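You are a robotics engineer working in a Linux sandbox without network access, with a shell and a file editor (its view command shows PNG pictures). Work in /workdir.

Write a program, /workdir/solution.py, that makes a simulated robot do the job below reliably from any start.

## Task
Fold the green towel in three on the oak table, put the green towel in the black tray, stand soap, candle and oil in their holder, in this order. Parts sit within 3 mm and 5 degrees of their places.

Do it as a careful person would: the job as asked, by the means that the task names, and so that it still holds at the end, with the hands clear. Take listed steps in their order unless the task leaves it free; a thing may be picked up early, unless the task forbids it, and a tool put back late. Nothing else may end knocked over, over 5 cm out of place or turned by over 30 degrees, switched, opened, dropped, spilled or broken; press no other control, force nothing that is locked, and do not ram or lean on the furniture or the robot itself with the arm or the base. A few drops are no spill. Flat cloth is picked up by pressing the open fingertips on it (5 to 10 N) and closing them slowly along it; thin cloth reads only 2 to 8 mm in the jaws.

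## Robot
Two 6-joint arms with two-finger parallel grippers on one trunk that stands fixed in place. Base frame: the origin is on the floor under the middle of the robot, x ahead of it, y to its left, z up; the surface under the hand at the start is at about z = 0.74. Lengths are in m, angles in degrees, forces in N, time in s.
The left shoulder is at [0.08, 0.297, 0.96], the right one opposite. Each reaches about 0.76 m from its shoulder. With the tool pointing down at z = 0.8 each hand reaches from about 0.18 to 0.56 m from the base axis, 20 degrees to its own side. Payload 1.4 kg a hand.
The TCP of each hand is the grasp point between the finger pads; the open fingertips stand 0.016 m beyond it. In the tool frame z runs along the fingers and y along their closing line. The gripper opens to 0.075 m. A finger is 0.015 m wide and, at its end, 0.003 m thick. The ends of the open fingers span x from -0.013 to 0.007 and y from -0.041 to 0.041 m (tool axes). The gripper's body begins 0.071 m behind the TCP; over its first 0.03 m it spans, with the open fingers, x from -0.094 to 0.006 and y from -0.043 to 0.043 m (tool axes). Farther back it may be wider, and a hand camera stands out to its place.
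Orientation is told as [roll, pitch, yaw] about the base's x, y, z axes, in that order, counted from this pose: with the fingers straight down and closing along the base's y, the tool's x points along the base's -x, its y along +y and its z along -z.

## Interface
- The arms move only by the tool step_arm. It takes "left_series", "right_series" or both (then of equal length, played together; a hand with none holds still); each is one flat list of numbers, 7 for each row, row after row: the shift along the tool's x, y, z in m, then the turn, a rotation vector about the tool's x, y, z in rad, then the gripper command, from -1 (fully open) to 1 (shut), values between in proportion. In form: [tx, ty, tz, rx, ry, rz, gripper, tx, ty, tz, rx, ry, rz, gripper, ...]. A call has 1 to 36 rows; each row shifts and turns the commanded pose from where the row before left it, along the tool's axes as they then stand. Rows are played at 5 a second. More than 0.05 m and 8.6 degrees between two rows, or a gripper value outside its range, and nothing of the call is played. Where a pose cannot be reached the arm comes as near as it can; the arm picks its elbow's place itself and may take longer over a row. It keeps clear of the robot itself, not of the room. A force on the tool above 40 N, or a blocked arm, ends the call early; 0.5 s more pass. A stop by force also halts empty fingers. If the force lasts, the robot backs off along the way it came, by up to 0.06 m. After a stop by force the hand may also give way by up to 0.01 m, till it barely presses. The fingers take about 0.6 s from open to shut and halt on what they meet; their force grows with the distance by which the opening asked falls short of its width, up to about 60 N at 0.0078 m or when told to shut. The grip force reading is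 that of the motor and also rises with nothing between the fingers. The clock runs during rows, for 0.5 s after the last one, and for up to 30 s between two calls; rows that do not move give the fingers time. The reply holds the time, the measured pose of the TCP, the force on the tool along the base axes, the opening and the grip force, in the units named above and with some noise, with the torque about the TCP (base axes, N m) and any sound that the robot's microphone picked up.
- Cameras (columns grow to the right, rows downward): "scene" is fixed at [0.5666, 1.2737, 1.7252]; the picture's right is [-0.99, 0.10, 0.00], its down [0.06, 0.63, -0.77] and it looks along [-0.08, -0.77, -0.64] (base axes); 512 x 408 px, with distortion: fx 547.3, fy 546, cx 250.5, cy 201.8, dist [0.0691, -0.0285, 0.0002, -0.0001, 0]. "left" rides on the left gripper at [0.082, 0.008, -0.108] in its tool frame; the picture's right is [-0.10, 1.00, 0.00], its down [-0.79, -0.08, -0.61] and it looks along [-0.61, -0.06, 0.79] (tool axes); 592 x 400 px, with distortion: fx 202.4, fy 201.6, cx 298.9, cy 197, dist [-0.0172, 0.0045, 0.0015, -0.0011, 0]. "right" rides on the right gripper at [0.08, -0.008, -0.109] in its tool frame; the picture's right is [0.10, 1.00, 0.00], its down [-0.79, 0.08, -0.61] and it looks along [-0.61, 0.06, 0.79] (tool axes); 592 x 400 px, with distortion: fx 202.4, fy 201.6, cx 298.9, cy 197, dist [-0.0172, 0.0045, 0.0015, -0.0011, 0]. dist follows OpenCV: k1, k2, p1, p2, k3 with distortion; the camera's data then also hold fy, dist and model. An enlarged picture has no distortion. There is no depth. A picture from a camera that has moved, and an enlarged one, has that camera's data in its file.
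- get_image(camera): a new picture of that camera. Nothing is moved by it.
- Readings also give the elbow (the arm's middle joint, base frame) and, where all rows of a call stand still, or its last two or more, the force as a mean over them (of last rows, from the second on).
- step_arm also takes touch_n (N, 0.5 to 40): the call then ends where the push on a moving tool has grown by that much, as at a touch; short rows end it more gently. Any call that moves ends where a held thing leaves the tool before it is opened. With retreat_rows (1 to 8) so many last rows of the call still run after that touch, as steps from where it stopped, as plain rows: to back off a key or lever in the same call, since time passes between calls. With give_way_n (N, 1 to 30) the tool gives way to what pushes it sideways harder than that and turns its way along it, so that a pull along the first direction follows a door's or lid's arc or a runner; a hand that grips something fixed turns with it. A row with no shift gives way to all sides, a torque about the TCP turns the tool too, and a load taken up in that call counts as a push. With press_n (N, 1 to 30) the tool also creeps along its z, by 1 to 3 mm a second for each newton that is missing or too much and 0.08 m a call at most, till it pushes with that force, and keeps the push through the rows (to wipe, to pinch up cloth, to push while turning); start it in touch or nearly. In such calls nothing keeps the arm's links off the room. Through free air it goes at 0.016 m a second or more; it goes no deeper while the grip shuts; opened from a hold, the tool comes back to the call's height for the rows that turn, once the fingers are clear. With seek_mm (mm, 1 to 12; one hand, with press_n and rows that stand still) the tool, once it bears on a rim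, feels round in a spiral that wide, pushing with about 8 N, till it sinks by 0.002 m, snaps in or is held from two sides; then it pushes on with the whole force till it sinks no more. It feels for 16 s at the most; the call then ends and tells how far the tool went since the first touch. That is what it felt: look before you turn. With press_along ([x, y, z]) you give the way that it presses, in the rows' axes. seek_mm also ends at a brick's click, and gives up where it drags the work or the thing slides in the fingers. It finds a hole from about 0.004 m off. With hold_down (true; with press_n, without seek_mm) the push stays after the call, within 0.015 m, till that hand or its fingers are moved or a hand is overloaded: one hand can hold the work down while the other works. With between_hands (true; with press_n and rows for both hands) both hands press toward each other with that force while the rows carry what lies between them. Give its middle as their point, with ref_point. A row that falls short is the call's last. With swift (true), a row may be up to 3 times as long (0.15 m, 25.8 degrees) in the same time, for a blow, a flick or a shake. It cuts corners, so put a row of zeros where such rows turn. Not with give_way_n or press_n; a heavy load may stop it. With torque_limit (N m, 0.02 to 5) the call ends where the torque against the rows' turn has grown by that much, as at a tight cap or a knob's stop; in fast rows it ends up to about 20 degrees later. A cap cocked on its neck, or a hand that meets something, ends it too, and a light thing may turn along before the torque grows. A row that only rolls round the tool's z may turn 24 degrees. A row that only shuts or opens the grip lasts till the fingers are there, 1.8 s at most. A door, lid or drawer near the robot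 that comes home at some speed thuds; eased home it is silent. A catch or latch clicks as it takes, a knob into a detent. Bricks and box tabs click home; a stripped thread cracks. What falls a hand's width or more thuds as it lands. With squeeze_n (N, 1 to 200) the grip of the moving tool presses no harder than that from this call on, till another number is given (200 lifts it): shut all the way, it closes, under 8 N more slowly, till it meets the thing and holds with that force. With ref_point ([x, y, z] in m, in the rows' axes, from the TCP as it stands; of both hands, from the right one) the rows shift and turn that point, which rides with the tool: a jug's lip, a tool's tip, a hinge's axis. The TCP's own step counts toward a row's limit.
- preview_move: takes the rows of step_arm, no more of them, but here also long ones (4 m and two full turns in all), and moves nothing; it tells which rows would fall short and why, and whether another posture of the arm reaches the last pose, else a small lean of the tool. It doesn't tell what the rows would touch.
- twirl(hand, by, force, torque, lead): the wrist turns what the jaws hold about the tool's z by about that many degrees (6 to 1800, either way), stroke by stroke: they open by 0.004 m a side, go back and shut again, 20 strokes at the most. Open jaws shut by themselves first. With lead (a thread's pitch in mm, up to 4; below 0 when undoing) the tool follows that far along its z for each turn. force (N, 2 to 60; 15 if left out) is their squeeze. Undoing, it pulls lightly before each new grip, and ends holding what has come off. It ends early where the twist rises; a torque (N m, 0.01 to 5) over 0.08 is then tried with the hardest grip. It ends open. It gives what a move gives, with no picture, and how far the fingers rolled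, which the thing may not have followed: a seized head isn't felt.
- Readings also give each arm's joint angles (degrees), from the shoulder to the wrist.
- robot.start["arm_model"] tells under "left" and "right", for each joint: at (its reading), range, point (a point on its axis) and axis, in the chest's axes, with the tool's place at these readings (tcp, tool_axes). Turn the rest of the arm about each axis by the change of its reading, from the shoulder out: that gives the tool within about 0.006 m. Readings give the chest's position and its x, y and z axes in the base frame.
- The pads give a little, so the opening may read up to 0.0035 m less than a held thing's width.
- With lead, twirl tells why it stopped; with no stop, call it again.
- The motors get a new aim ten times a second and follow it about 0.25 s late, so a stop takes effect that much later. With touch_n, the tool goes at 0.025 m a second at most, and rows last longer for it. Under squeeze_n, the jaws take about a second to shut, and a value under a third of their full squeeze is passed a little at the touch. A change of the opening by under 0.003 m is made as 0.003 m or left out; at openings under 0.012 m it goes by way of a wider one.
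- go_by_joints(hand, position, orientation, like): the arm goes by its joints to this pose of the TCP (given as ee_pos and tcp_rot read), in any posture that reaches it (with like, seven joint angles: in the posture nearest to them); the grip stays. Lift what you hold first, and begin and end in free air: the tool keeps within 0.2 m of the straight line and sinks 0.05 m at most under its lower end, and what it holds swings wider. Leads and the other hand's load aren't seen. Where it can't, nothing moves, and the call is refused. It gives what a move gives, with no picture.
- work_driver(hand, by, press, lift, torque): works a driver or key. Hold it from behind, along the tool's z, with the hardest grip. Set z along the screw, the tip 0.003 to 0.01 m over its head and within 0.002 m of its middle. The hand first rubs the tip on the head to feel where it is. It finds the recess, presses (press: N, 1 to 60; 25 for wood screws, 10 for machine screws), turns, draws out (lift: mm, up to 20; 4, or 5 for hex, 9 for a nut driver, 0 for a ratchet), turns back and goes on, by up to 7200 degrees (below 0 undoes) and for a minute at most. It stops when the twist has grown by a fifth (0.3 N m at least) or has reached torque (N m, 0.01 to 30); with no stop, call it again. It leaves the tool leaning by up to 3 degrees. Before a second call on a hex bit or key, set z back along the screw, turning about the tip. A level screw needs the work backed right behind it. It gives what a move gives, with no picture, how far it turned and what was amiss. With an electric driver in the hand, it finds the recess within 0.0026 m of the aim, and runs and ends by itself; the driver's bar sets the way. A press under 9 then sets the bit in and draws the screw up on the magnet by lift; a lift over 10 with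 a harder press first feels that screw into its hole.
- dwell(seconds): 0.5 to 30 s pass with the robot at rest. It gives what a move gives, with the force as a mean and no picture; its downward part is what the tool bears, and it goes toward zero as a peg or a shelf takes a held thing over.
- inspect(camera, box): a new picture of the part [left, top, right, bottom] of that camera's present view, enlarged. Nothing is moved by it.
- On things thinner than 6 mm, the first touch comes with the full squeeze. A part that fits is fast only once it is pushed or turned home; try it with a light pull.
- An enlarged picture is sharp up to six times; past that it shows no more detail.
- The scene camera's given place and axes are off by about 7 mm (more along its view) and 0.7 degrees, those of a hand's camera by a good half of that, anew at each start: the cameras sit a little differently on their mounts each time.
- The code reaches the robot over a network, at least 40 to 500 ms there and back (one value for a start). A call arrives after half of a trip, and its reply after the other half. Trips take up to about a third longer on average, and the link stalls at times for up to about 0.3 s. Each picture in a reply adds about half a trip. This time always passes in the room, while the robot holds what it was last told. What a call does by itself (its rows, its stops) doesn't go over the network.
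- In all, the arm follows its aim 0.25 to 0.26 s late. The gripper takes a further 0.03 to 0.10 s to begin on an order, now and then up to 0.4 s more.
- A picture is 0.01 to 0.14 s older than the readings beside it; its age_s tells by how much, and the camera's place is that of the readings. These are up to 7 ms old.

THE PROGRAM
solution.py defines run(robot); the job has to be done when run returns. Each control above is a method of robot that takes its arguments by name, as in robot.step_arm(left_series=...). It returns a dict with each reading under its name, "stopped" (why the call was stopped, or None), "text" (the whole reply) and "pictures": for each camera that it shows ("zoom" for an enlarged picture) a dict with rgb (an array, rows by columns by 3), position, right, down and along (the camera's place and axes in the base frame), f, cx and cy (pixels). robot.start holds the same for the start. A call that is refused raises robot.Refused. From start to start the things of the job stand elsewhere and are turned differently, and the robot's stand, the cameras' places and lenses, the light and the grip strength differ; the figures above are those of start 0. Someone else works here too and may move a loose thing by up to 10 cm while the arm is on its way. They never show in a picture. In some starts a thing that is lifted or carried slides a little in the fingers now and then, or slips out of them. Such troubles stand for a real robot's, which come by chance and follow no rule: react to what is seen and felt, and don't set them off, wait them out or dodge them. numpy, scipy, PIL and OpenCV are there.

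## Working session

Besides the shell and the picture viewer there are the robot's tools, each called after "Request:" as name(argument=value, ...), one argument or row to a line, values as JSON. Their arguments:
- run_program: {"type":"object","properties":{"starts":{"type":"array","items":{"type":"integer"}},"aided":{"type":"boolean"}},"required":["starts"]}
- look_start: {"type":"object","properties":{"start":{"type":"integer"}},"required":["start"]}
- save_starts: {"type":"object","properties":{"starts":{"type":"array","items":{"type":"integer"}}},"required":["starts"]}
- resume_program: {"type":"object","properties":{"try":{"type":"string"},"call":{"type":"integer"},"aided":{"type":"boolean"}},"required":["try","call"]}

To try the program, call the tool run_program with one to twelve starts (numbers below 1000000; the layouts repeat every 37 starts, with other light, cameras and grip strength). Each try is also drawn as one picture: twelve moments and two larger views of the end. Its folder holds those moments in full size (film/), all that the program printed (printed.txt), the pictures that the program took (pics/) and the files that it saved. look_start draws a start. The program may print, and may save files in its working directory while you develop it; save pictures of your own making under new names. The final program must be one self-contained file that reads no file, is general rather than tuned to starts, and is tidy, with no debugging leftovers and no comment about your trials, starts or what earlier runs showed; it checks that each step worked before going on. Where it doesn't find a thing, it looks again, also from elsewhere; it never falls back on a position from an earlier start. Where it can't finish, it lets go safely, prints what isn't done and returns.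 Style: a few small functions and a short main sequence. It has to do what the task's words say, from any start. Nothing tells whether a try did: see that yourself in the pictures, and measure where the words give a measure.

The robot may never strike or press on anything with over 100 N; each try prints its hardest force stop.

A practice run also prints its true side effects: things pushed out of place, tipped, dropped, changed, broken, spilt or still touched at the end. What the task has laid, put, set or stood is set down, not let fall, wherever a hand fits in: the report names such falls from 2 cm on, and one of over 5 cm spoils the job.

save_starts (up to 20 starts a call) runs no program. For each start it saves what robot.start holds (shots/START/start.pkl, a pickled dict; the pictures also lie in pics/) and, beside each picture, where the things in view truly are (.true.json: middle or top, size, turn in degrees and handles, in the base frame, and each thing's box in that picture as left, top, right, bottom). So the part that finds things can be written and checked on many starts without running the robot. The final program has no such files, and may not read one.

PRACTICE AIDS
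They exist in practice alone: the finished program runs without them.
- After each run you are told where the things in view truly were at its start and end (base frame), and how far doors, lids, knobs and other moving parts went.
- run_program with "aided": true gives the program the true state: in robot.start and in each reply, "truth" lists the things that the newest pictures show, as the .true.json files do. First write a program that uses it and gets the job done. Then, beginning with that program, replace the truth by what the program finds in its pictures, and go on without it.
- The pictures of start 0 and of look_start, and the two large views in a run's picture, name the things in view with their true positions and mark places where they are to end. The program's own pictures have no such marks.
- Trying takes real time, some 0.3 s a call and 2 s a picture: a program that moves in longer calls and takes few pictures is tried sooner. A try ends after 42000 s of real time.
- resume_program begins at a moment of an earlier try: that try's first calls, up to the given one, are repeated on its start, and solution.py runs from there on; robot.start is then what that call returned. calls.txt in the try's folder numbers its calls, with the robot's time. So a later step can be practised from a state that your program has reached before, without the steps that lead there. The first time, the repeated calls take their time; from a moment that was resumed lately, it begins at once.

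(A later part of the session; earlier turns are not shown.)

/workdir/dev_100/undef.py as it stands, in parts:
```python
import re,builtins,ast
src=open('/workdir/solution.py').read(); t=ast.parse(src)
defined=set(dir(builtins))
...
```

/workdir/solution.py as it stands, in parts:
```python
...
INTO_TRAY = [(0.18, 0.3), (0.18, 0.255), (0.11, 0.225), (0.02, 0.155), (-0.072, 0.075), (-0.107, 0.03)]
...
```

View /workdir/tmp/a.png

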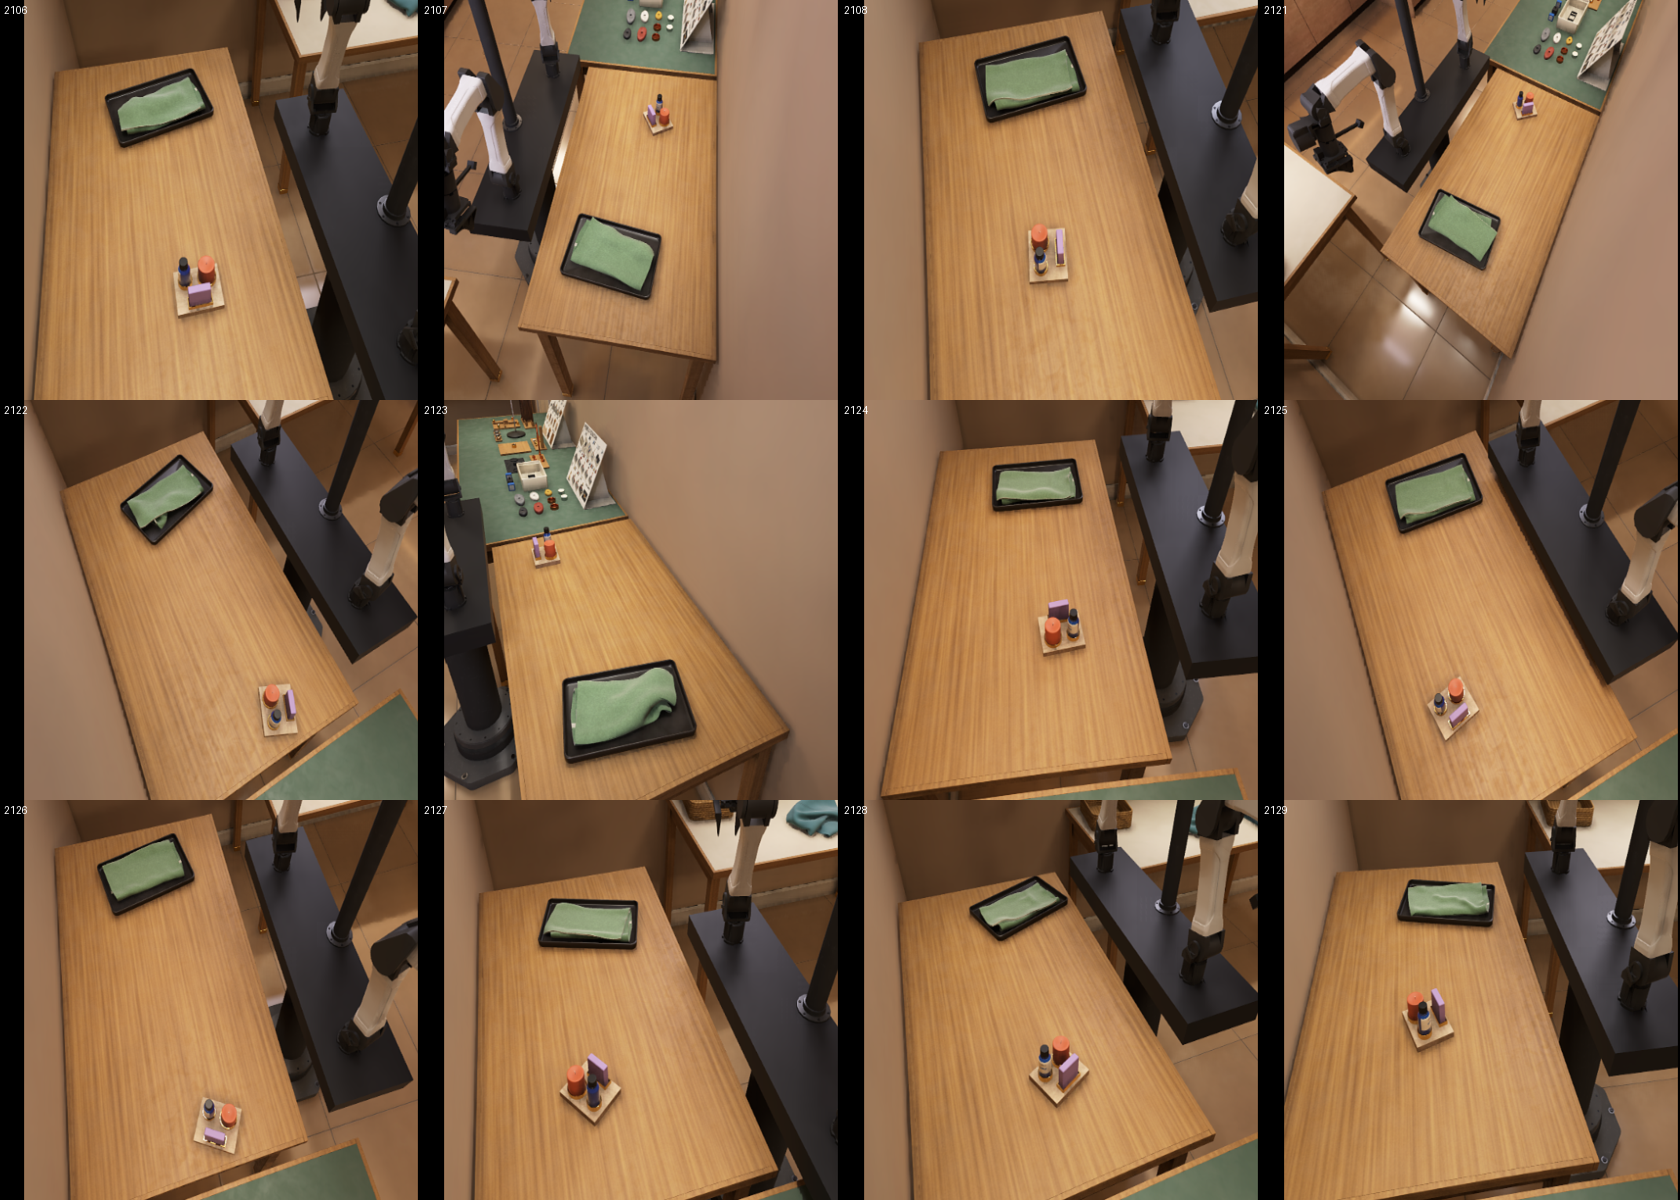

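```bash
cd /workdir; grep -n "def tray_frame" -A130 dev/p7_fold.py | grep -v " #D$" | cut -d- -f2- | cut -c1-170; grep -n "def lift_folded" -A34 dev/p7_fold.py | grep -v " #D$" | cut -d- -f2-; ls runs/100_start2123/film; ls runs/100_start2123/pics | grep png | sort -n | tr '\n' ' ' | cut -c1-2600
```

```text
190:def tray_frame(cell):
    """The tray's pose with x along it, away from the robot."""
    return cell.tray.T @ upright(0, np.pi * (cell.tray.T[0, 0] < 0))


def pushing_pose(arm, touch, least):
    """A pose with the fingertips level along the y axis of another, leaning outward by at least some degrees; None out of reach."""
    yaw = arm.bearing(touch[:3, 3]) + wrap(azimuth(touch[:3, 0]) - arm.bearing(touch[:3, 3]), np.pi)
    poses = (pose(at(touch[:3, 3], TABLE + 0.011 + 0.003 * np.sin(tilt)), tool(yaw, tilt)) @ pose(-TIP * UP)
             for tilt in rad(range(least, 48, 2)))
    return next(filter(arm.reaches, poses), None)


def shove(cell, thing, goal, inside=False):
    """Slide a flat thing to a pose in short strokes of the open fingertips, set against its side or inside its rim."""
    arm, sign = nearest_arm(cell, thing.middle), 1 if inside else -1
    way = upright(thing.middle, azimuth((goal - thing.T)[:3, 3]))
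    rails = (apply(way, [[sign * u, side * WIDEST / 2, 0] for u in np.arange(0, 0.25, 0.002)]) for side in (1, -1))
    touch = edge_frame(*(rail[np.argmax(outside(thing.T, thing.size, rail) > -0.006 * sign)] for rail in rails))
    ends = shifted(touch, -0.022 * way[:3, 0]), goal @ inverse(thing.T) @ touch
    path = [pushing_pose(arm, blend(*ends, share), 40 * bool(thing.load)) for share in np.linspace(0, 1, 8)]
    path = [T for T in path if T is not None]
    if len(path) < 6 or min(clearance(T, WIDEST, cell.obstacles(thing, *thing.load)) for T in path) < 0.005:
        raise Failed(f"there is no room to push the {thing.name}")
    arm.opening = WIDEST
    travel({arm: shifted(path[0], 0.03 * UP)})
    settle(arm, path[0], 0.002)
    for T in path[1:]:
        move({arm: [T]}, step=0.008, rest=1)
    back = shifted(arm.T, -0.012 * way[:3, 0])
    move({arm: [back, shifted(back, 0.04 * UP)]}, step=0.015)
    thing.T = goal


def draw_tray_out(cell):
    """Find the tray; where it stands too near for the hand to reach over it, slide it out along its length."""
    survey(cell, [cell.tray])
    reach = norm((cell.tray.middle - cell.right.shoulder)[:2])
    if reach < 0.27:
        cell.homes.setdefault(cell.tray, cell.tray.T)
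        shove(cell, cell.tray, shifted(cell.tray.T, (0.31 - reach) * tray_frame(cell)[:3, 0]), inside=True)
        survey(cell, [cell.tray])


def scoop_pose(cell, end):
    """The pose that gathers all layers at an end of the folded towel, with one finger on the table beside it."""
    spot = end @ pose([0.022, 0, 0.01])
    T = pinch_pose(cell, cell.right, spot[:3, 3], azimuth(spot[:3, 1]), 0)
    return None if T is None else spot @ pose(0, turn([0, -rad(7), 0])) @ inverse(spot) @ T


def lift_folded(cell, T):
    """Lift the folded towel by the end that suits the wrist; returns the hand's axes, seen from that end."""
    def effort(end):
        grip = scoop_pose(cell, end)
        return np.inf if grip is None else abs(wrap(yaw_of(grip) - azimuth(-end[:3, 0])) + ahead) + np.arccos(-grip[2, 2])

    arm = cell.right
    ahead = azimuth(tray_frame(cell)[:3, 0]) - arm.bearing(cell.tray.middle)
    end = min((T @ upright(0, half) @ pose([-WIDTH / 2, 0, 0]) for half in (0, np.pi)), key=effort)
    grip = scoop_pose(cell, end)
    if grip is None:
        raise Failed("the folded towel is out of reach")
    arm.opening = 0.07
    travel({arm: arm.raised(grip, TABLE + 0.095)}, rest=1)
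    plan = Plan(cell, [arm.look()], end[:3, 3], 0.15)
    gap = (plan.chord(apply(end, [0.04, 0, 0]), end[:3, 0])[1] - end[:3, 3]) @ end[:3, 0]
    if abs(gap) > 0.02 or outside(T, (WIDTH, PANEL), plan.outline).max() > 0.045:
        raise Failed("the folded towel is not where it was")
    if not pinch({arm: shifted(grip, gap * end[:3, 0])}, 0.07, 9):
        raise Failed("the folded towel cannot be pinched")
    carry({arm: [apply(end, [u, 0, h]) for u, h in UP_FOLDED]}, {arm: yaw_of(grip)}, step=0.02)
    return inverse(end @ upright(0, np.pi))[:3, :3] @ grip[:3, :3]


def over_tray(cell, u, h, axes):
    """A pose over the tray's middle line that leans along it with the held edge level, or the most like that within reach."""
    arm, tray = cell.right, tray_frame(cell)
    changes = sorted(product(range(-50, 51, 5), range(-50, 51, 5), range(0, 11)), key=lambda change: norm(np.multiply(change, [1, 2.5, 15])))
    for tilt, swing, short in changes:
        T = tray @ upright([u - short / 100, 0, h], rad(swing)) @ pose(0, turn([0, -rad(TRAY_LEAN + tilt), 0]) @ axes) @ pose(-TIP * UP)
        if arm.reaches(T, 5) and clearance(T, 0.04, cell.tray.skin) > 0.008 and lowest_point(T) > TABLE - 0.005:
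            return T
    raise Failed("the tray is out of reach")


def tray_has_moved(cell):
    """Look whether the tray still stands where it stood; if not, find it anew."""
    before, view = cell.tray.T, cell.scene.look()
    close = cell.scene.zoom(view, surroundings(cell.tray, 0.12))
    close.hidden = hidden_by_robot(cell, close) | close.mask("towel")
    share = sharpen(cell.tray, close)
    if share < LEAST_MATCH["tray"] and spot(cell, cell.tray, close):
        share = sharpen(cell.tray, close)
    if share < LEAST_MATCH["tray"] or norm((cell.tray.T - before)[:3, 3]) < 0.012:
        cell.tray.T = before
    return cell.tray.T is not before


def lay_in_tray(cell, axes):
    """Let the hanging towel trail in over the tray's far rim, and set it down along the tray with its open side up."""
    arm = cell.right
    for _ in range(3):
        path = [over_tray(cell, u, h, axes) for u, h in INTO_TRAY]
        move({arm: [arm.raised(T, TABLE + 0.27) for T in arm.arc(path[0])[:-1]] + path[:1]}, step=0.025, rest=2)
        if not tray_has_moved(cell):
            break
    move({arm: path[1:]}, step=0.02)
    let_go(arm, opening=0.045)


def lies_in_tray(cell):
    """Whether the towel is seen folded, with the tray all round it."""
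    middle = cell.tray.middle
    plan = plan_round(cell, middle, [look_down(cell.right, middle - 0.06 * heading(cell.right.bearing(middle)))], 0.02)
    overhang = np.mean(outside(cell.tray.T, TRAY_SIZE, plan.grid[plan.mask]) > 0.005)
    return is_folded(plan, 0.047) and overhang < 0.01
245:def lift_folded(cell, T):
    """Lift the folded towel by the end that suits the wrist; returns the hand's axes, seen from that end."""
    def effort(end):
        grip = scoop_pose(cell, end)
        return np.inf if grip is None else abs(wrap(yaw_of(grip) - azimuth(-end[:3, 0])) + ahead) + np.arccos(-grip[2, 2])

    arm = cell.right
    ahead = azimuth(tray_frame(cell)[:3, 0]) - arm.bearing(cell.tray.middle)
    end = min((T @ upright(0, half) @ pose([-WIDTH / 2, 0, 0]) for half in (0, np.pi)), key=effort)
    grip = scoop_pose(cell, end)
    if grip is None:
        raise Failed("the folded towel is out of reach")
    arm.opening = 0.07
    travel({arm: arm.raised(grip, TABLE + 0.095)}, rest=1)
    plan = Plan(cell, [arm.look()], end[:3, 3], 0.15)
    gap = (plan.chord(apply(end, [0.04, 0, 0]), end[:3, 0])[1] - end[:3, 3]) @ end[:3, 0]
    if abs(gap) > 0.02 or outside(T, (WIDTH, PANEL), plan.outline).max() > 0.045:
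        raise Failed("the folded towel is not where it was")
    if not pinch({arm: shifted(grip, gap * end[:3, 0])}, 0.07, 9):
        raise Failed("the folded towel cannot be pinched")
    carry({arm: [apply(end, [u, 0, h]) for u, h in UP_FOLDED]}, {arm: yaw_of(grip)}, step=0.02)
    return inverse(end @ upright(0, np.pi))[:3, :3] @ grip[:3, :3]


def over_tray(cell, u, h, axes):
    """A pose over the tray's middle line that leans along it with the held edge level, or the most like that within reach."""
    arm, tray = cell.right, tray_frame(cell)
    changes = sorted(product(range(-50, 51, 5), range(-50, 51, 5), range(0, 11)), key=lambda change: norm(np.multiply(change, [1, 2.5, 15])))
    for tilt, swing, short in changes:
        T = tray @ upright([u - short / 100, 0, h], rad(swing)) @ pose(0, turn([0, -rad(TRAY_LEAN + tilt), 0]) @ axes) @ pose(-TIP * UP)
        if arm.reaches(T, 5) and clearance(T, 0.04, cell.tray.skin) > 0.008 and lowest_point(T) > TABLE - 0.005:
            return T
00_0s.png
01_44s.png
02_115s.png
03_178s.png
04_253s.png
05_363s.png
06_467s.png
07_518s.png
08_547s.png
09_605s.png
10_660s.png
11_745s.png
000_left.png 000_right.png 000_scene.png 002_scene.png 003_scene.png 004_zoom.png 005_zoom.png 006_zoom.png 008_zoom.png 009_zoom.png 012_left.png 015_left.png 017_left.png 020_left.png 022_left.png 025_left.png 027_left.png 030_left.png 032_left.png 035_left.png 039_right.png 042_right.png 044_right.png 047_right.png 049_right.png 052_right.png 054_right.png 057_right.png 059_right.png 062_right.png 065_scene.png 066_scene.png 067_zoom.png 068_zoom.png 069_zoom.png 070_zoom.png 071_zoom.png 072_zoom.png 073_zoom.png 074_zoom.png 075_scene.png 077_right.png 078_scene.png 079_zoom.png 083_left.png 084_zoom.png 102_left.png 103_zoom.png 119_right.png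 120_zoom.png 136_scene.png 138_right.png 139_scene.png 140_zoom.png 147_scene.png 149_right.png 150_scene.png 151_zoom.png 153_right.png 160_left.png 161_scene.png 162_zoom.png 164_left.png 182_right.png 183_scene.png 184_zoom.png 186_right.png 203_left.png 204_right.png 205_scene.png 206_zoom.png 214_left.png 215_right.png 216_scene.png 217_zoom.png 222_left.png 223_right.png 224_scene.png 225_zoom.png 227_scene.png 228_zoom.png 230_right.png 237_scene.png 238_zoom.png 243_right.png 244_scene.png 245_zoom.png 247_scene.png 248_zoom.png 249_zoom.png 250_zoom.png 251_zoom.png 253_left.png 254_zoom.png 259_left.png 265_scene.png 266_zoom.png 267_scene.png 268_zoom.png 270_left.png 271_left.png 272_zoom.png 274_scene.png 275_zoom.png 276_scene.png 277_zoom.png 279_left.png 280_left.png 281_zoom.png 283_scene.png 284_zoom.png 285_scene.png 286_zoom.png 288_left.png 289_left.png 290_zoom.png 292_scene.png 293_zoom.png 295_left.png 296_zoom.png 301_left.png 304_left.png 305_left.png 306_zoom.png 314_left.png 315_zoom.png 317_scene.png 318_zoom.png 319_zoom.png 320_zoom.png 322_left.png 323_zoom.png 330_scene.png 331_zoom.png 332_scene.png 333_zoom.png 335_left.png 336_left.png 337_zoom.png 339_scene.png 340_zoom.png 341_scene.png 342_zoom.png 344_left.png 345_left.png 346_zoom.png 348_scene.png 349_zoom.png 351_left.png 352_zoom.png 357_left.png 360_left.png 361_left.png 362_zoom.png 368_left.png 369_zoom.png 372_scene.png 373_zoom.png 374_zoom.png 376_left.png 377_zoom.png 382_left.png 385_left.png 386_left.png 387_zoom.png 396_left.png 397_zoom.png 
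```

```bash
cd /workdir; cat > dev/trayviews.py <<'EOF'
import sys,glob,os
from PIL import Image, ImageDraw
run=sys.argv[1]; dirs=sorted(glob.glob(f'/workdir/runs/{run}_start*'),key=lambda d:int(d.split('start')[1]))
W=Image.new('RGB',(400*4,330*((len(dirs)+3)//4)))
for k,d in enumerate(dirs):
    fs=sorted(glob.glob(d+'/pics/*.png'),key=lambda f:int(os.path.basename(f).split('_')[0]))
    n=[os.path.basename(f).split('_')[1][:-4] for f in fs]
    i=[i for i in range(len(n)-8) if n[i:i+8]==['right','scene','zoom','scene','zoom','zoom','zoom','zoom']]
    if not i: print(d,'none'); continue
    im=Image.open(fs[i[0]]).convert('RGB').crop((130,10,470,290)).resize((400,330),Image.LANCZOS)
    ImageDraw.Draw(im).text((3,3),d.split('start')[1]+' '+os.path.basename(fs[i[0]]),fill=(255,255,0)); W.paste(im,(400*(k%4),330*(k//4)))
W.save('/workdir/tmp/a.png')
EOF
python dev/trayviews.py 100
```

```text
(no output)
```

View /workdir/tmp/a.png

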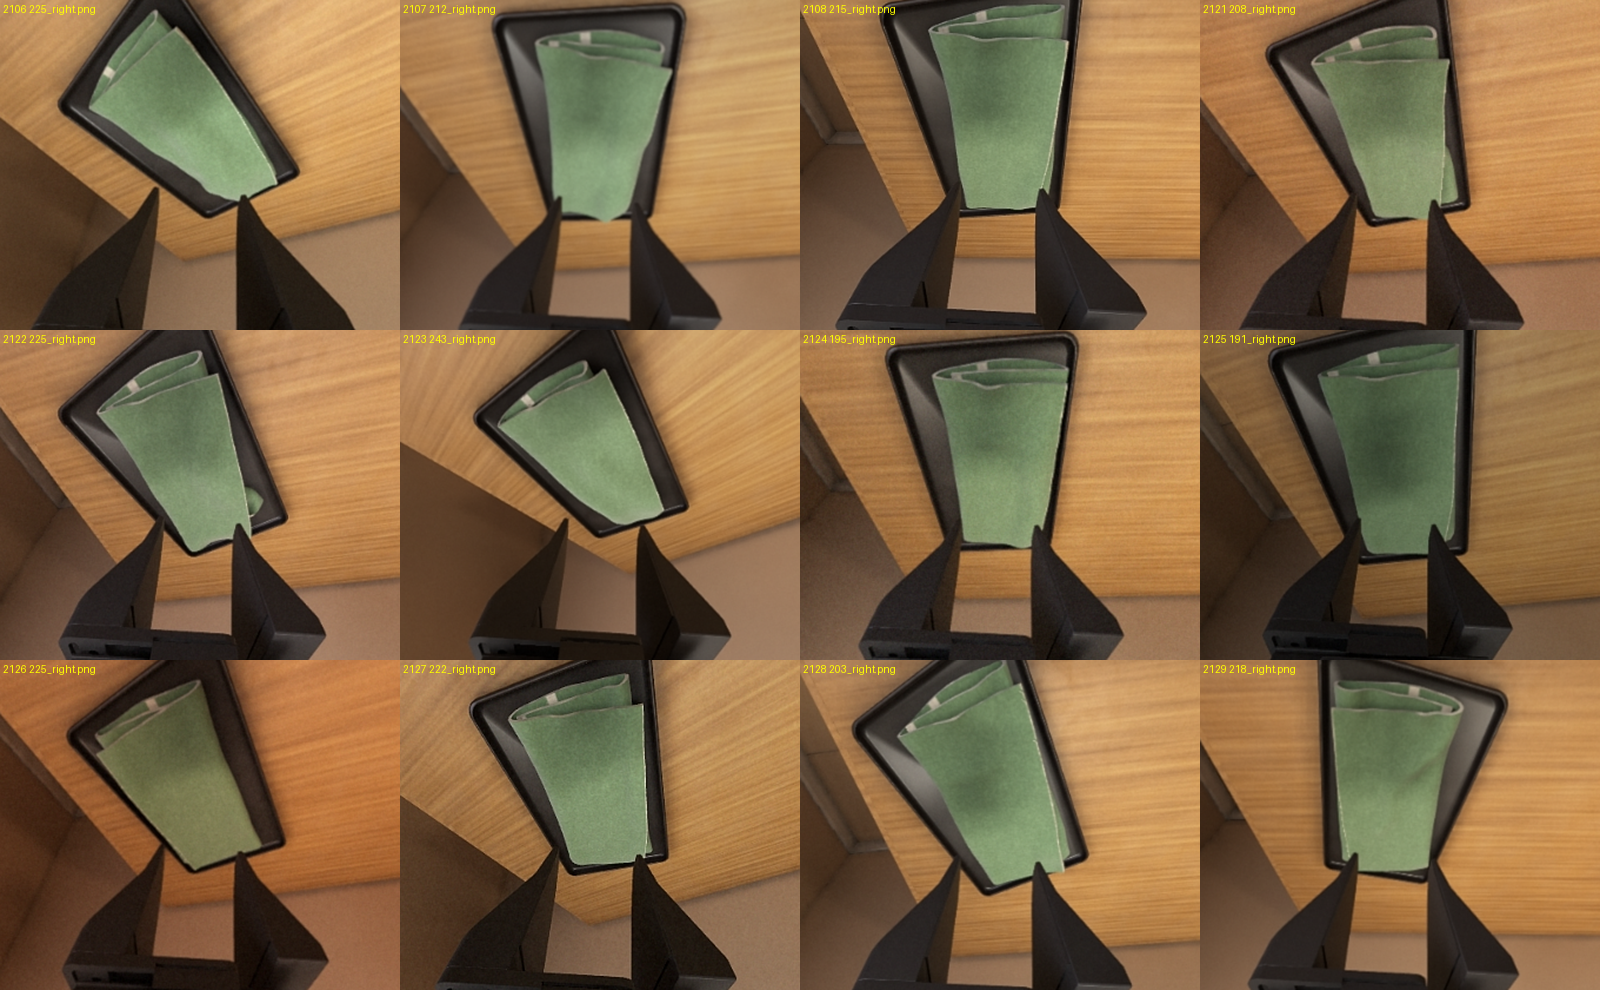

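```bash
cd /workdir; grep -n "INTO_TRAY\|UP_FOLDED\|TRAY_LEAN" dev/p*.py | cut -c1-260; grep -n "def lay_in_tray" -A22 dev/p7_fold.py | grep "#D" | cut -c1-260; grep -n "def is_folded" -A8 dev/p*.py | cut -c1-200; cat dev/replay.py | head -60; ls dev/x*.py; grep -l "lay_in_tray" dev/x*.py; grep -h "^TRAY\|^IN TRAY\|^INTO" runs/0[6-9]*/log.txt 2>/dev/null | head -5
```

```text
dev/p7_fold.py:5:PEG_OPENING, PEG_INSET, TRAY_LEAN = 0.046, 0.025, 52
dev/p7_fold.py:14:UP_FOLDED = [(0.03, 0.12), (0.1, 0.23), (0.13, 0.31)]
dev/p7_fold.py:15:INTO_TRAY = [(0.18, 0.3), (0.18, 0.255), (0.11, 0.225), (0.02, 0.155), (-0.072, 0.075), (-0.107, 0.03)]
dev/p7_fold.py:267:    carry({arm: [apply(end, [u, 0, h]) for u, h in UP_FOLDED]}, {arm: yaw_of(grip)}, step=0.02)
dev/p7_fold.py:276:        T = tray @ upright([u - short / 100, 0, h], rad(swing)) @ pose(0, turn([0, -rad(TRAY_LEAN + tilt), 0]) @ axes) @ pose(-TIP * UP)
dev/p7_fold.py:278:            log('OVER', u, h, TRAY_LEAN + tilt, swing, short) #D
dev/p7_fold.py:301:        path = [over_tray(cell, u, h, axes) for u, h in INTO_TRAY]
305-    corners(cell, 'over', arm.tip - 0.13 * UP, 0.3) #D
315-    show_plan(cell, plan, 'tray'); corners(cell, 'side', cell.tray.middle, 0.25); log('TRAY', plan.box[1], round(plan.area / plan.box[1].prod(), 2), round(overhang, 3), pack_truth(cell), in_tray(cell)) #D
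dev/p7_fold.py:171:def is_folded(plan, leeway=0.03):
dev/p7_fold.py-172-    size = plan.box[1]
dev/p7_fold.py-173-    return np.abs(size - [WIDTH + 0.005, PANEL + 0.003]).max() < leeway and plan.area > (1 - 5 * leeway) * size.prod()
dev/p7_fold.py-174-
dev/p7_fold.py-175-
dev/p7_fold.py-176-def fold_towel(cell, failures):
dev/p7_fold.py-177-    """Fold the towel in three, with one end inside and the other below; returns its pose."""
dev/p7_fold.py-178-    spread_out(cell, failures)
dev/p7_fold.py-179-    save_state(cell, 'open') #D
exec(open('/workdir/dev/off.py').read())
import os
def log(*a): print(*a)
def dump(*a): pass
def show_fit(*a): pass
def true_error(*a): pass
def park(*a): pass
def travel(*a,**k): pass
class Replay:
    def __init__(s,d):
        s.fs=sorted(glob.glob(d+'/pics/*.png'),key=lambda f:int(os.path.basename(f).split('_')[0]))
        n=d.split('start')[1]
        s.start=pickle.load(open(f'/workdir/shots/{n}/start.pkl','rb')); s.i=3
    def seek(s,n): s.i=[int(os.path.basename(f).split('_')[0]) for f in s.fs].index(n)
    def nxt(s,key):
        f=s.fs[s.i]; s.i+=1; assert key in os.path.basename(f),(key,f); return {'pictures':{key:picture(f)}}
    def get_image(s,camera): return s.nxt(camera)
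    def inspect(s,camera,box): return s.nxt('zoom')
def replay_cell(d):
    cell=Cell(Replay(d)); p=d+'/replay_cal.pkl'
    for a in cell.arms: a.read=a.parked()
    if not os.path.exists(p):
        get_bearings(cell,0)
        pickle.dump(([c.errors for c in (cell.left,cell.right,cell.scene)],{k:t.T for k,t in cell.things.items()}),open(p,'wb'))
    e,th=pickle.load(open(p,'rb'))
    for c,x in zip((cell.left,cell.right,cell.scene),e): c.errors=x
    for k,T in th.items(): cell.things[k].T=T
    cell.left.wall = cell.right.wall = cell.table.T @ pose([TABLE_SIZE[0] / 2, 0, 0])
    for a in cell.arms: a.read=a.parked()
    return cell
dev/x1.py
dev/x10.py
dev/x11.py
dev/x12.py
dev/x13.py
dev/x14.py
dev/x15.py
dev/x16.py
dev/x17.py
dev/x18.py
dev/x19.py
dev/x2.py
dev/x20.py
dev/x21.py
dev/x22.py
dev/x23.py
dev/x24.py
dev/x25.py
dev/x26.py
dev/x27.py
dev/x28.py
dev/x29.py
dev/x3.py
dev/x30.py
dev/x31.py
dev/x32.py
dev/x33.py
dev/x34.py
dev/x4.py
dev/x5.py
dev/x6.py
dev/x7.py
dev/x8.py
dev/x9.py
dev/x15.py
dev/x18.py
dev/x19.py
dev/x9.py
TRAYFIT 0.93 [-0.001 -0.001]
TRAY [0.331 0.192] 0.85 0.0 ([[147, 0, 8], [-147, 0, 18], [167, 111, 21], [-125, 146, 26]], 0.37, 0.779) [ 7. -7.]
TRAYFIT 0.95 [-0.001 -0.   ]
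TRAYFIT 0.96 [-0.003 -0.003]
```

```bash
cd /workdir; cat dev/x20.py; echo; sed -n 1,140p dev/dbg.py | cut -c1-230
```

```text
def experiment(robot):
    cell = quick_cell(robot)
    if persist(cell, clear_lane, 4) and persist(cell, do_towel, 10):
        save_state(cell, 'towel')
        while len(cell.seated) < 3 and persist(cell, do_item, 5): pass
    save_state(cell, 'filled'); persist(cell, put_back, 3)
    park(*cell.arms); cell.scene.look()
    log('RESULT', [true_in_holder(cell, cell.things[n]) for n in ITEMS], pack_truth(cell), in_tray(cell))



# ---- development harness (not part of the final program)
import sys, time, pickle, traceback, os
np.set_printoptions(precision=3, suppress=True, linewidth=220)
NAMES={'table':'oak table','tray':'black tray','holder':'stone holder','soap':'guest soap','candle':'votive candle','oil':'bath oil','towel':'green towel'}
class Spy:
    def __init__(s, robot):
        s.r, s.start, s.Refused, s.n, s.truth, s.t0 = robot, robot.start, robot.Refused, 0, {}, time.time()
        s.note(robot.start)
    def note(s, r):
        for t in r.get('truth', []) or []: s.truth[t['name']] = t
    def __getattr__(s, name):
        def call(**kw):
            t = time.time(); r = getattr(s.r, name)(**kw); s.n += 1; s.note(r)
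            if 'time' in r and 'left_ee_pos' in r:
                arms = [a for a in ('left', 'right') if a + '_series' in kw]
                extra = [l for l in r['text'].split('\n') if 'short' in l or not l.startswith(('left', 'right', 'chest', 'time', 'stopped'))]
                print('  #%d t=%.0f/%.0f' % (s.n, r['time'], time.time() - s.t0), *['%s%d %s w%.1f F%s' % (a[0].upper(), len(kw[a + '_series']) // 7, np.array(r[a + '_ee_pos']), 1000 * r[a + '_grip_width'], np.round(r[a + '_ft_for
                      {k: v for k, v in kw.items() if 'series' not in k} or '', (r['stopped'] or '')[:110], extra or '', [r[a + '_joint angles'] for a in arms] if 'force on' in (r['stopped'] or '') or 'blocked' in (r['stopped'] or
            return r
        return call
def log(*a): print(' '.join(map(str, a)).replace('np.float64', '').replace('array', ''))
def save_state(cell, tag):
    d = dict(n=cell.robot.n, read=[a.read[:3, 3] for a in cell.arms], first=cell.scene.first, errors=[c.errors for c in (cell.left, cell.right, cell.scene)], things={k: t.T for k, t in cell.things.items()},
             opening=[a.opening for a in cell.arms], start=cell.robot.start, extra=getattr(cell, 'extra', {}), lane=cell.lane, homes={t.name: T for t, T in cell.homes.items()}, seated={i.name: T for i, T in cell.seated.items()})
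    pickle.dump(d, open('state_%s.pkl' % tag, 'wb')); pickle.dump(d, open('state_%s.%d.pkl' % (tag, cell.robot.n), 'wb')); print('STATE', tag, 'call', cell.robot.n)
def load_state(robot, tag):
    """Find the saved state that belongs to this resumed moment."""
    import glob
    now = robot.start
    for f in sorted(glob.glob('/workdir/runs/*/state_%s.*pkl' % tag), reverse=True):
        d = pickle.load(open(f, 'rb'))
        if 'read' not in d or max(norm(p - now[a + '_ee_pos']) for p, a in zip(d['read'], ('left', 'right'))) > 0.004: continue
        print('loaded', f)
        robot.start = d['start']; cell = Cell(robot); robot.n = d['n']
        for c, e in zip((cell.left, cell.right, cell.scene), d['errors']): c.errors = e
        for k, T in d['things'].items(): cell.things[k].T = T
        cell.homes = {cell.things[n]: T for n, T in d.get('homes', {}).items()}
        for a, o in zip(cell.arms, d['opening']): a.take(now); a.opening = o
        cell.extra, cell.lane = d['extra'], d.get('lane'); cell.seated.update({cell.things[n]: T for n, T in d.get('seated', {}).items()})
        cell.left.wall = cell.right.wall = cell.table.T @ pose([TABLE_SIZE[0] / 2, 0, 0])
        return cell
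def truth(cell, name):
    return cell.robot.truth.get(NAMES[name])
def mine(cell, p):
    """True points in the calibrated frame."""
    return apply(upright(0, cell.scene.errors[6]), p) + getattr(cell, 'extra', {}).get('gauge', 0)
def report_things(cell):
    cell.extra['gauge'] = 0
    cell.extra['gauge'] = at(np.mean([cell.things[n].T[:3, 3] - mine(cell, truth(cell, n)['centre']) for n in ('soap', 'candle')], 0), 0)
    for n, t in cell.things.items():
        k = truth(cell, n) or (cell.robot.truth.get('guest tray') if n == 'tray' else None)
        if k and t.T is not None:
            print('   ', n, ((t.T[:2, 3] - mine(cell, k.get('centre', k.get('top')))[:2]) * 1000).round(1),
                  round(wrap(np.degrees(azimuth(t.T[:3, 0]) - cell.scene.errors[6]) - k['yaw'] - (90 if n in ('table', 'tray') else 0), 360 if n == 'holder' else 180), 1))
def img8(v): return np.ascontiguousarray((np.clip(v.rgb if hasattr(v, 'rgb') else v, 0, 1) * 255).astype(np.uint8))
SHOT = [0]
def shot(im, tag):
    SHOT[0] += 1; cv2.imwrite('dbg_%02d_%s.png' % (SHOT[0], tag), (im if getattr(im, 'dtype', 0) == np.uint8 else img8(im))[..., ::-1])
def run(robot):
    sys.stdout = open('log.txt', 'w', buffering=1)
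    try: experiment(Spy(robot))
    except Exception: traceback.print_exc(file=sys.stdout); print('EXC', file=sys.stderr)
def corners(cell, tag=None, c=None, size=0.36):
    v = cell.scene.look()
    t = truth(cell, 'towel')
    k = mine(cell, np.array(t['own_corners'])) if t else np.zeros((0, 3))
    if tag:
        m = np.array(c)
        z = cell.scene.zoom(v, [m + d for d in ring(size, 0, count=8) * 0.8] + [m + [0, 0, 0.1]]); im = img8(z)
        for i, p in enumerate(z.pixels(k)): cv2.putText(im, str(i), tuple(np.clip(p, -999, 999).astype(int)), 0, 0.5, (255, 0, 0), 1)
        shot(im, tag)
    return k
def handshot(arm, tag):
    shot(img8(arm.look())[:300, 100:490].copy(), tag)
def show_plan(cell, plan, tag, marks=()):
    """Top view: robot at the bottom, its left on the left."""
    im = np.zeros((*plan.grid.shape[:2], 3), np.uint8)
    for v in plan.views:
        px = v.pixels(plan.grid); ok = v.shows(px, 1) & (sample(hidden_by_robot(cell, v), px) < 0.5); im[ok] = img8(sample(v.rgb, px))[ok]
    cv2.drawContours(im, cv2.findContours(plan.mask.astype(np.uint8), cv2.RETR_LIST, cv2.CHAIN_APPROX_NONE)[0], -1, (0, 0, 255), 1)
    px = lambda p: tuple(int(round(a)) for a in plan.cell_of(p))
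    for tip in plan.tips: cv2.line(im, px(tip.point), px(tip.point + 0.03 * tip.inward), (0, 255, 255), 1)
    for p in marks: cv2.circle(im, px(p), 7, (255, 255, 255), 1)
    t = truth(cell, 'towel')
    if t:
        for i, p in enumerate(mine(cell, np.array(t['own_corners']))): cv2.circle(im, px(p), 2, (255, 0, 0) if p[2] < 0.76 else (255, 0, 255), -1)
    im = np.ascontiguousarray(im.transpose(1, 0, 2)[::-1, ::-1])
    shot(im, tag)
    if tag in ('heap', 'trail', 'flaps', 'close'):
        with open('plans.pkl', 'ab') as f: pickle.dump(dict(tag=tag, n=SHOT[0], mid=plan.grid.mean((0, 1)), masks=np.packbits([plan.mask, plan.cream, plan.unseen, plan.wood], axis=-1), loop=plan.loop, marks=marks, hands=[a.tip for
def true_pose(cell, thing):
    k = truth(cell, thing.name)
    if k and 'gauge' in cell.extra: return upright(mine(cell, k.get('centre', k.get('top'))), rad(k.get('yaw', 0)) + cell.scene.errors[6])
def true_error(cell, thing):
    T = true_pose(cell, thing)
    if T is not None: return np.r_[1000 * (thing.middle - T[:3, 3]), wrap(np.degrees(azimuth(thing.T[:3, 0]) - azimuth(T[:3, 0])), 180) * (thing.name in ('soap', 'holder'))].round(1)
def true_in_holder(cell, item):
    H, T = true_pose(cell, cell.holder), true_pose(cell, item)
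    if T is not None:
        R = inverse(H) @ T; return item.name, (1000 * (R[:2, 3] - SEATS[item.name])).round(1), round(T[2, 3] - item.size[2] / 2 - TABLE, 4), round(wrap(np.degrees(azimuth(R[:3, 0])), 180), 1)
def show_fit(view, things, tag):
    im = img8(view); im[view.hidden] //= 2
    for t in things:
        loops = [t.outline(view)] + ([rectangle(s, PLATE + h, SEATS[n]) if not r else ring(r, PLATE + h, SEATS[n]) for n, (s, r, h) in RIMS.items()] if t.name == 'holder' else [])
        for l in loops: cv2.polylines(im, [(np.clip(view.pixels(apply(t.T, l)), -1e4, 1e4) * 16).round().astype(np.int32)], True, (0, 255, 255), 1, cv2.LINE_AA, 4)
    shot(im, tag)
def in_tray(cell):
    t = truth(cell, 'towel')
    if not t: return ''
    F = true_pose(cell, cell.tray); F = F if F is not None else cell.tray.T @ upright(0, np.pi / 2)
    return (1000 * apply(inverse(F), mine(cell, t['centre']))[:2]).round()
def attempt(f, *a):
    try: return f(*a) or True
    except Failed as e: print('FAILED', f.__name__, e, [x.name for x in traceback.extract_tb(e.__traceback__)][1:])
def grips(cell):
    if 'truth' not in cell.robot.start: return ''
    k = corners(cell); out = []
    for a in filter(holds_cloth, cell.arms):
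        d = np.linalg.norm(k - a.tip, axis=1); out.append('%s:c%d@%d' % (a.name[0], d.argmin(), 1000 * d.min()))
    return ' '.join(out)
def pack_truth(cell):
    t = truth(cell, 'towel')
    if not t: return ''
    k = mine(cell, np.array(t['own_corners'])); lo = k[np.argsort(k[:, 2])[:2]]; e = lo[0] - lo[1]; F = upright(at(lo.mean(0), TABLE), azimuth(e))
    k = apply(inverse(F), k[np.argsort(k[:, 2])]); k[:, 1] = abs(k[:, 1])
    return (1000 * k).round().astype(int).tolist(), t['lies_open'], t['top_z']
def dump(cell, tag, view, thing):
    with open('views.pkl', 'ab') as f:
        pickle.dump(dict(tag=tag, name=thing.name, jpg=cv2.imencode('.jpg', img8(view), [1, 97, cv2.IMWRITE_JPEG_SAMPLING_FACTOR, cv2.IMWRITE_JPEG_SAMPLING_FACTOR_444])[1], T=view.T, f=view.f, c=view.c, hidden=np.packbits(view.hid
def in_lane(cell):
    if 'truth' not in cell.robot.start: return ''
    k = apply(inverse(cell.lane), corners(cell)); k = k[np.argsort(k[:, 2])]
    k = np.vstack([p[np.argsort(-p[:, 1])] for p in (k[:2], k[2:])])
    return (1000 * k).round().astype(int).tolist()
def start_number(robot):
    p = np.array(robot.start['pictures']['scene']['position'])
    return min(map(int, os.listdir('/workdir/shots')), key=lambda n: norm(p - pickle.load(open('/workdir/shots/%d/start.pkl' % n, 'rb'))['pictures']['scene']['position']))
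def quick_cell(robot):
```

```bash
cd /workdir; cat > dev/t118.py <<'EOF'
import glob,re,ast,os
rows=[]
for f in sorted(glob.glob('/workdir/runs/*/log.txt')):
    src=open(os.path.dirname(f)+'/solution.py').read() if os.path.exists(os.path.dirname(f)+'/solution.py') else ''
    m=re.search(r'^INTO_TRAY = (.*)',src,re.M)
    over=[]
    for l in open(f):
        if l.startswith('OVER'): over.append(l.split()[1:])
        if l.startswith('TRAY [') and over:
            k=re.search(r'\((\[\[.*\]\]), ([\d.]+), ([\d.]+)\)',l)
            if k: print(f.split('/')[3], hash(m.group(1))%100 if m else '', ' '.join('/'.join(o[2:]) for o in over[-6:]), l[5:18], k.group(1).replace(' ',''), k.group(2),k.group(3))
            over=[]
EOF
python dev/t118.py | tail -64 | cut -c1-200
```

```text
038_start21 81 45/0/0 40/0/0 25/0/0 25/0/0 25/0/0 25/0/0 [0.321 0.172] [[147,0,10],[-147,0,17],[165,115,17],[-127,153,26]] 0.36 0.773
038_start5 81 80/-5/0 75/-5/0 70/-5/0 55/-5/0 55/-5/0 55/-10/0 [0.326 0.175] [[145,0,13],[-145,0,17],[174,113,27],[-119,152,34]] 0.36 0.774
038_start6 81 70/-5/1 65/-5/1 50/0/0 25/0/0 25/0/0 25/0/0 [0.326 0.172] [[32,0,8],[-32,0,11],[1,281,17],[156,245,25]] 0.32 0.783
040_start18 81 75/0/0 70/0/0 50/0/0 45/0/0 45/0/0 45/0/0 [0.321 0.174] [[63,0,13],[-63,0,15],[102,293,16],[-54,294,36]] 0.37 0.776
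040_start2 81 60/-5/0 60/0/0 45/0/0 45/0/0 45/0/0 45/0/0 [0.342 0.183] [[58,0,8],[-58,0,11],[-98,292,15],[63,291,32]] 0.36 0.78
040_start25 81 55/0/0 50/0/0 45/0/0 45/0/0 45/0/0 45/0/0 [0.314 0.16 ] [[148,0,13],[-148,0,17],[-134,146,32],[159,118,35]] 0.34 0.775
040_start27 81 50/0/0 45/0/0 45/0/0 45/0/0 45/0/0 45/0/0 [0.322 0.17 ] [[148,0,13],[-148,0,17],[160,128,26],[-128,153,38]] 0.36 0.778
040_start31 81 45/0/0 45/0/0 45/0/0 45/0/0 35/0/0 25/0/0 [0.322 0.175] [[64,0,15],[-64,0,19],[111,292,20],[-42,296,31]] 0.35 0.771
040_start32 81 55/0/0 50/0/0 45/0/0 45/0/0 45/0/0 45/0/0 [0.332 0.169] [[148,0,10],[-148,0,21],[167,113,25],[-125,157,29]] 0.36 0.773
040_start33 81 50/0/0 45/0/0 45/0/0 45/0/0 45/0/0 45/0/0 [0.324 0.171] [[149,0,15],[-149,0,16],[-123,147,20],[167,114,20]] 0.34 0.779
040_start35 81 45/0/0 45/0/0 45/0/0 45/0/0 45/0/0 30/0/0 [0.324 0.182] [[45,0,8],[-45,0,8],[-109,281,14],[23,284,26]] 0.35 0.785
049_start17 81 65/0/1 65/0/0 45/0/0 55/0/0 55/-5/0 50/-10/0 [0.315 0.191] [[148,0,12],[-148,0,14],[-137,153,30],[153,127,38]] 0.36 0.778
049_start201 81 45/0/0 45/0/0 45/0/0 45/0/0 45/0/0 30/0/0 [0.325 0.162] [[47,0,8],[-47,0,13],[-100,284,16],[54,286,28]] 0.33 0.786
049_start204 81 45/0/0 45/0/0 45/0/0 45/0/0 45/0/0 40/0/0 [0.341 0.17 ] [[31,0,8],[-31,0,12],[-44,291,14],[98,282,21]] 0.3 0.782
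049_start207 81 65/0/0 60/0/0 45/0/0 45/0/0 45/0/0 45/0/0 [0.32  0.178] [[149,0,16],[-149,0,16],[-159,115,34],[132,152,37]] 0.36 0.777
049_start209 81 45/0/0 45/0/0 45/0/0 40/0/0 10/0/0 0/0/0 [0.34  0.168] [[53,0,14],[-53,0,16],[58,289,22],[-39,291,29]] 0.33 0.78
049_start300 81 45/0/0 45/0/0 45/0/0 45/0/0 45/0/0 45/0/0 [0.311 0.175] [[66,0,8],[-66,0,14],[-119,292,17],[33,287,28]] 0.35 0.772
049_start301 81 75/-10/0 70/-10/0 70/-5/0 60/-5/0 50/-5/0 45/-10/0 [0.32  0.173] [[142,0,13],[-142,0,15],[-119,137,20],[173,92,23]] 0.33 0.785
049_start34 81 80/-10/1 80/-5/1 65/-5/0 45/0/0 45/0/0 45/0/0 [0.32  0.175] [[139,0,14],[-139,0,17],[173,95,17],[-119,128,31]] 0.33 0.79
049_start5319 81 50/0/0 45/0/0 45/0/0 45/0/0 45/0/0 30/0/0 [0.323 0.175] [[148,0,16],[-148,0,17],[167,118,21],[-123,148,34]] 0.36 0.775
049_start65 81 45/0/0 45/0/0 45/0/0 45/0/0 40/0/0 30/0/0 [0.324 0.176] [[148,0,16],[-148,0,17],[-168,117,21],[125,149,32]] 0.37 0.772
049_start7 81 45/0/0 45/0/0 45/0/0 45/0/0 45/0/0 35/0/0 [0.337 0.168] [[140,0,10],[-140,0,15],[159,99,25],[-124,148,30]] 0.34 0.783
050_start200 81 57/0/0 52/0/0 52/0/0 52/0/0 52/0/0 42/0/0 [0.33  0.173] [[149,0,14],[-149,0,15],[169,100,28],[-117,152,37]] 0.35 0.784
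050_start201 81 52/0/0 52/0/0 52/0/0 52/0/0 37/0/0 27/0/0 [0.321 0.169] [[45,0,11],[-45,0,13],[-67,296,17],[89,275,33]] 0.34 0.785
050_start204 81 52/0/0 52/0/0 52/0/0 52/0/0 22/0/0 12/-5/0 [0.337 0.181] [[147,0,14],[-147,0,17],[171,108,24],[-121,145,32]] 0.36 0.775
050_start207 81 72/0/0 67/0/0 52/0/0 52/0/0 52/0/0 52/0/0 [0.322 0.171] [[147,0,12],[-147,0,16],[-131,149,26],[161,125,30]] 0.36 0.775
050_start208 81 72/-5/0 67/-5/0 52/0/0 52/0/0 52/0/0 52/0/0 [0.325 0.167] [[52,0,11],[-52,0,15],[151,273,18],[0,292,29]] 0.35 0.775
050_start209 81 52/0/0 52/0/0 52/0/0 47/0/0 17/0/0 7/0/0 [0.322 0.189] [[58,0,15],[-58,0,16],[-47,293,21],[101,293,24]] 0.35 0.774
050_start302 81 72/0/0 67/0/0 52/0/0 52/0/0 52/0/0 52/0/0 [0.327 0.177] [[147,0,14],[-147,0,14],[175,92,25],[-112,151,37]] 0.36 0.777
050_start303 81 52/0/0 52/0/0 52/0/0 52/0/0 27/0/0 17/0/0 [0.324 0.175] [[148,0,14],[-148,0,16],[-123,148,33],[170,105,37]] 0.36 0.778
050_start305 81 52/0/0 52/0/0 52/0/0 52/0/0 52/0/0 47/0/0 [0.321 0.171] [[57,0,10],[-57,0,14],[-76,297,16],[79,281,31]] 0.35 0.781
050_start306 81 67/0/0 62/0/0 52/0/0 52/0/0 52/0/0 52/0/0 [0.322 0.176] [[148,0,14],[-148,0,15],[158,106,15],[-128,148,36]] 0.36 0.777
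050_start7 81 52/0/0 52/0/0 52/0/0 52/0/0 27/0/0 17/-5/0 [0.324 0.168] [[146,0,19],[-146,0,22],[126,144,25],[-168,131,27]] 0.35 0.776
051_start204 81 52/0/0 52/0/0 52/0/0 52/0/0 22/0/0 12/0/0 [0.333 0.167] [[149,0,14],[-149,0,16],[161,109,23],[-122,148,34]] 0.34 0.786
051_start304 81 52/0/0 52/0/0 52/0/0 52/0/0 32/0/0 22/0/0 [0.315 0.191] [[63,0,17],[-63,0,17],[-41,294,19],[91,287,21]] 0.36 0.778
051_start32 81 62/0/0 57/0/0 52/0/0 52/0/0 52/0/0 52/0/0 [0.317 0.169] [[169,0,14],[-169,0,16],[97,120,17],[-95,135,32]] 0.36 0.773
051_start45 81 52/0/0 52/0/0 52/0/0 52/0/0 32/0/0 22/-5/0 [0.326 0.17 ] [[62,0,12],[-62,0,14],[-125,283,22],[25,294,25]] 0.36 0.78
051_start8 81 52/0/0 52/0/0 52/0/0 52/0/0 32/0/0 22/0/0 [0.318 0.196] [[147,0,16],[-147,0,27],[166,115,27],[-128,150,29]] 0.36 0.778
052_start119 81 52/0/0 52/0/0 52/0/0 52/0/0 22/0/0 12/0/0 [0.355 0.171] [[23,0,3],[-23,0,11],[-83,31,40],[-207,196,42]] 0.33 0.79
052_start156 81 52/0/0 52/0/0 52/0/0 52/0/0 27/-5/0 12/0/0 [0.322 0.187] [[147,0,9],[-147,0,18],[163,109,22],[-128,153,25]] 0.37 0.775
052_start304 81 52/0/0 52/0/0 52/0/0 52/0/0 22/0/0 12/0/0 [0.321 0.189] [[69,0,8],[-69,0,15],[120,286,27],[-35,294,27]] 0.37 0.773
052_start45 81 52/0/0 52/0/0 52/0/0 52/0/0 22/0/0 12/-5/0 [0.319 0.178] [[61,0,13],[-61,0,25],[99,294,26],[-57,292,28]] 0.37 0.775
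052_start82 81 52/0/0 52/0/0 52/0/0 52/0/0 22/0/0 12/0/0 [0.326 0.196] [[146,0,12],[-146,0,22],[171,103,23],[-119,155,27]] 0.37 0.773
053_start119 81 52/0/0 52/0/0 52/0/0 52/0/0 22/0/0 12/0/0 [0.331 0.186] [[146,0,8],[-146,0,23],[-123,151,25],[166,105,31]] 0.36 0.775
053_start156 81 52/0/0 52/0/0 52/0/0 52/0/0 22/0/0 12/0/0 [0.317 0.199] [[147,0,15],[-147,0,16],[-133,143,26],[159,118,28]] 0.37 0.773
053_start304 81 52/0/0 52/0/0 52/0/0 52/0/0 27/-5/0 12/0/0 [0.326 0.188] [[63,0,12],[-63,0,19],[-124,275,22],[27,293,29]] 0.36 0.783
053_start8 81 52/0/0 52/0/0 52/0/0 52/0/0 27/-5/0 12/0/0 [0.318 0.189] [[148,0,13],[-148,0,16],[163,116,20],[-129,143,31]] 0.36 0.774
053_start82 81 52/0/0 52/0/0 52/0/0 52/0/0 22/0/0 12/0/0 [0.317 0.198] [[147,0,12],[-147,0,20],[-133,147,28],[159,131,31]] 0.36 0.774
054_start156 81 52/0/0 52/0/0 52/0/0 52/0/0 27/-5/0 12/0/0 [0.322 0.172] [[145,0,18],[-145,0,22],[-158,120,31],[132,153,31]] 0.35 0.776
054_start193 81 52/0/0 52/0/0 52/0/0 52/0/0 27/-5/0 12/0/0 [0.325 0.183] [[163,0,19],[-163,0,25],[-104,95,26],[99,136,29]] 0.36 0.777
054_start305 81 52/0/0 52/0/0 52/0/0 52/0/0 52/0/0 47/0/0 [0.335 0.174] [[149,0,12],[-149,0,20],[176,62,25],[-102,153,36]] 0.36 0.778
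054_start8 81 52/0/0 52/0/0 52/0/0 52/0/0 27/-5/0 12/0/0 [0.315 0.187] [[146,0,8],[-146,0,20],[155,136,21],[-137,153,27]] 0.36 0.774
054_start82 81 52/0/0 52/0/0 52/0/0 52/0/0 22/0/0 12/0/0 [0.327 0.183] [[145,0,19],[-145,0,19],[-171,115,19],[122,148,30]] 0.37 0.774
056_start407 81 57/0/0 52/0/0 52/0/0 52/0/0 52/0/0 47/0/0 [0.318 0.189] [[148,0,12],[-148,0,17],[-132,154,25],[161,112,26]] 0.36 0.775
056_start408 81 52/0/0 52/0/0 52/0/0 52/0/0 37/-5/0 22/0/0 [0.316 0.183] [[148,0,12],[-148,0,18],[160,115,24],[-133,145,25]] 0.35 0.774
056_start409 81 57/0/0 52/0/0 52/0/0 52/0/0 52/0/0 52/0/0 [0.313 0.164] [[149,0,13],[-149,0,16],[157,123,18],[-130,153,38]] 0.33 0.778
056_start411 81 52/0/0 52/0/0 52/0/0 52/0/0 52/0/0 52/0/0 [0.336 0.169] [[141,0,12],[-141,0,17],[152,127,32],[-142,123,33]] 0.35 0.777
056_start412 81 87/-5/0 82/-5/0 72/-5/1 62/-5/0 52/-5/0 52/-5/0 [0.321 0.177] [[144,0,14],[-144,0,19],[169,139,23],[-125,160,35]] 0.37 0.775
056_start413 81 72/0/1 72/0/0 52/0/0 52/0/0 52/0/0 52/-5/0 [0.317 0.174] [[134,0,14],[-134,0,18],[190,93,20],[-101,147,28]] 0.34 0.773
056_start414 81 52/0/0 52/0/0 52/0/0 52/0/0 27/0/0 17/0/0 [0.322 0.164] [[147,0,14],[-147,0,17],[-129,146,28],[161,111,30]] 0.33 0.785
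056_start415 81 52/0/0 52/0/0 52/0/0 52/0/0 27/-5/0 12/0/0 [0.318 0.18 ] [[76,0,14],[-76,0,18],[-40,285,19],[101,290,20]] 0.37 0.783
056_start416 81 52/0/0 52/0/0 52/0/0 52/0/0 52/0/0 47/0/0 [0.324 0.173] [[149,0,14],[-149,0,15],[-124,154,24],[167,116,25]] 0.36 0.777
056_start417 81 67/0/0 62/0/0 52/0/0 52/0/0 52/0/0 52/0/0 [0.321 0.178] [[149,0,13],[-149,0,18],[158,120,24],[-133,155,33]] 0.36 0.779
074_start2043 81 52/0/0 52/0/0 52/0/0 47/0/0 22/0/0 7/0/0 [0.331 0.192] [[147,0,8],[-147,0,18],[167,111,21],[-125,146,26]] 0.37 0.779
```

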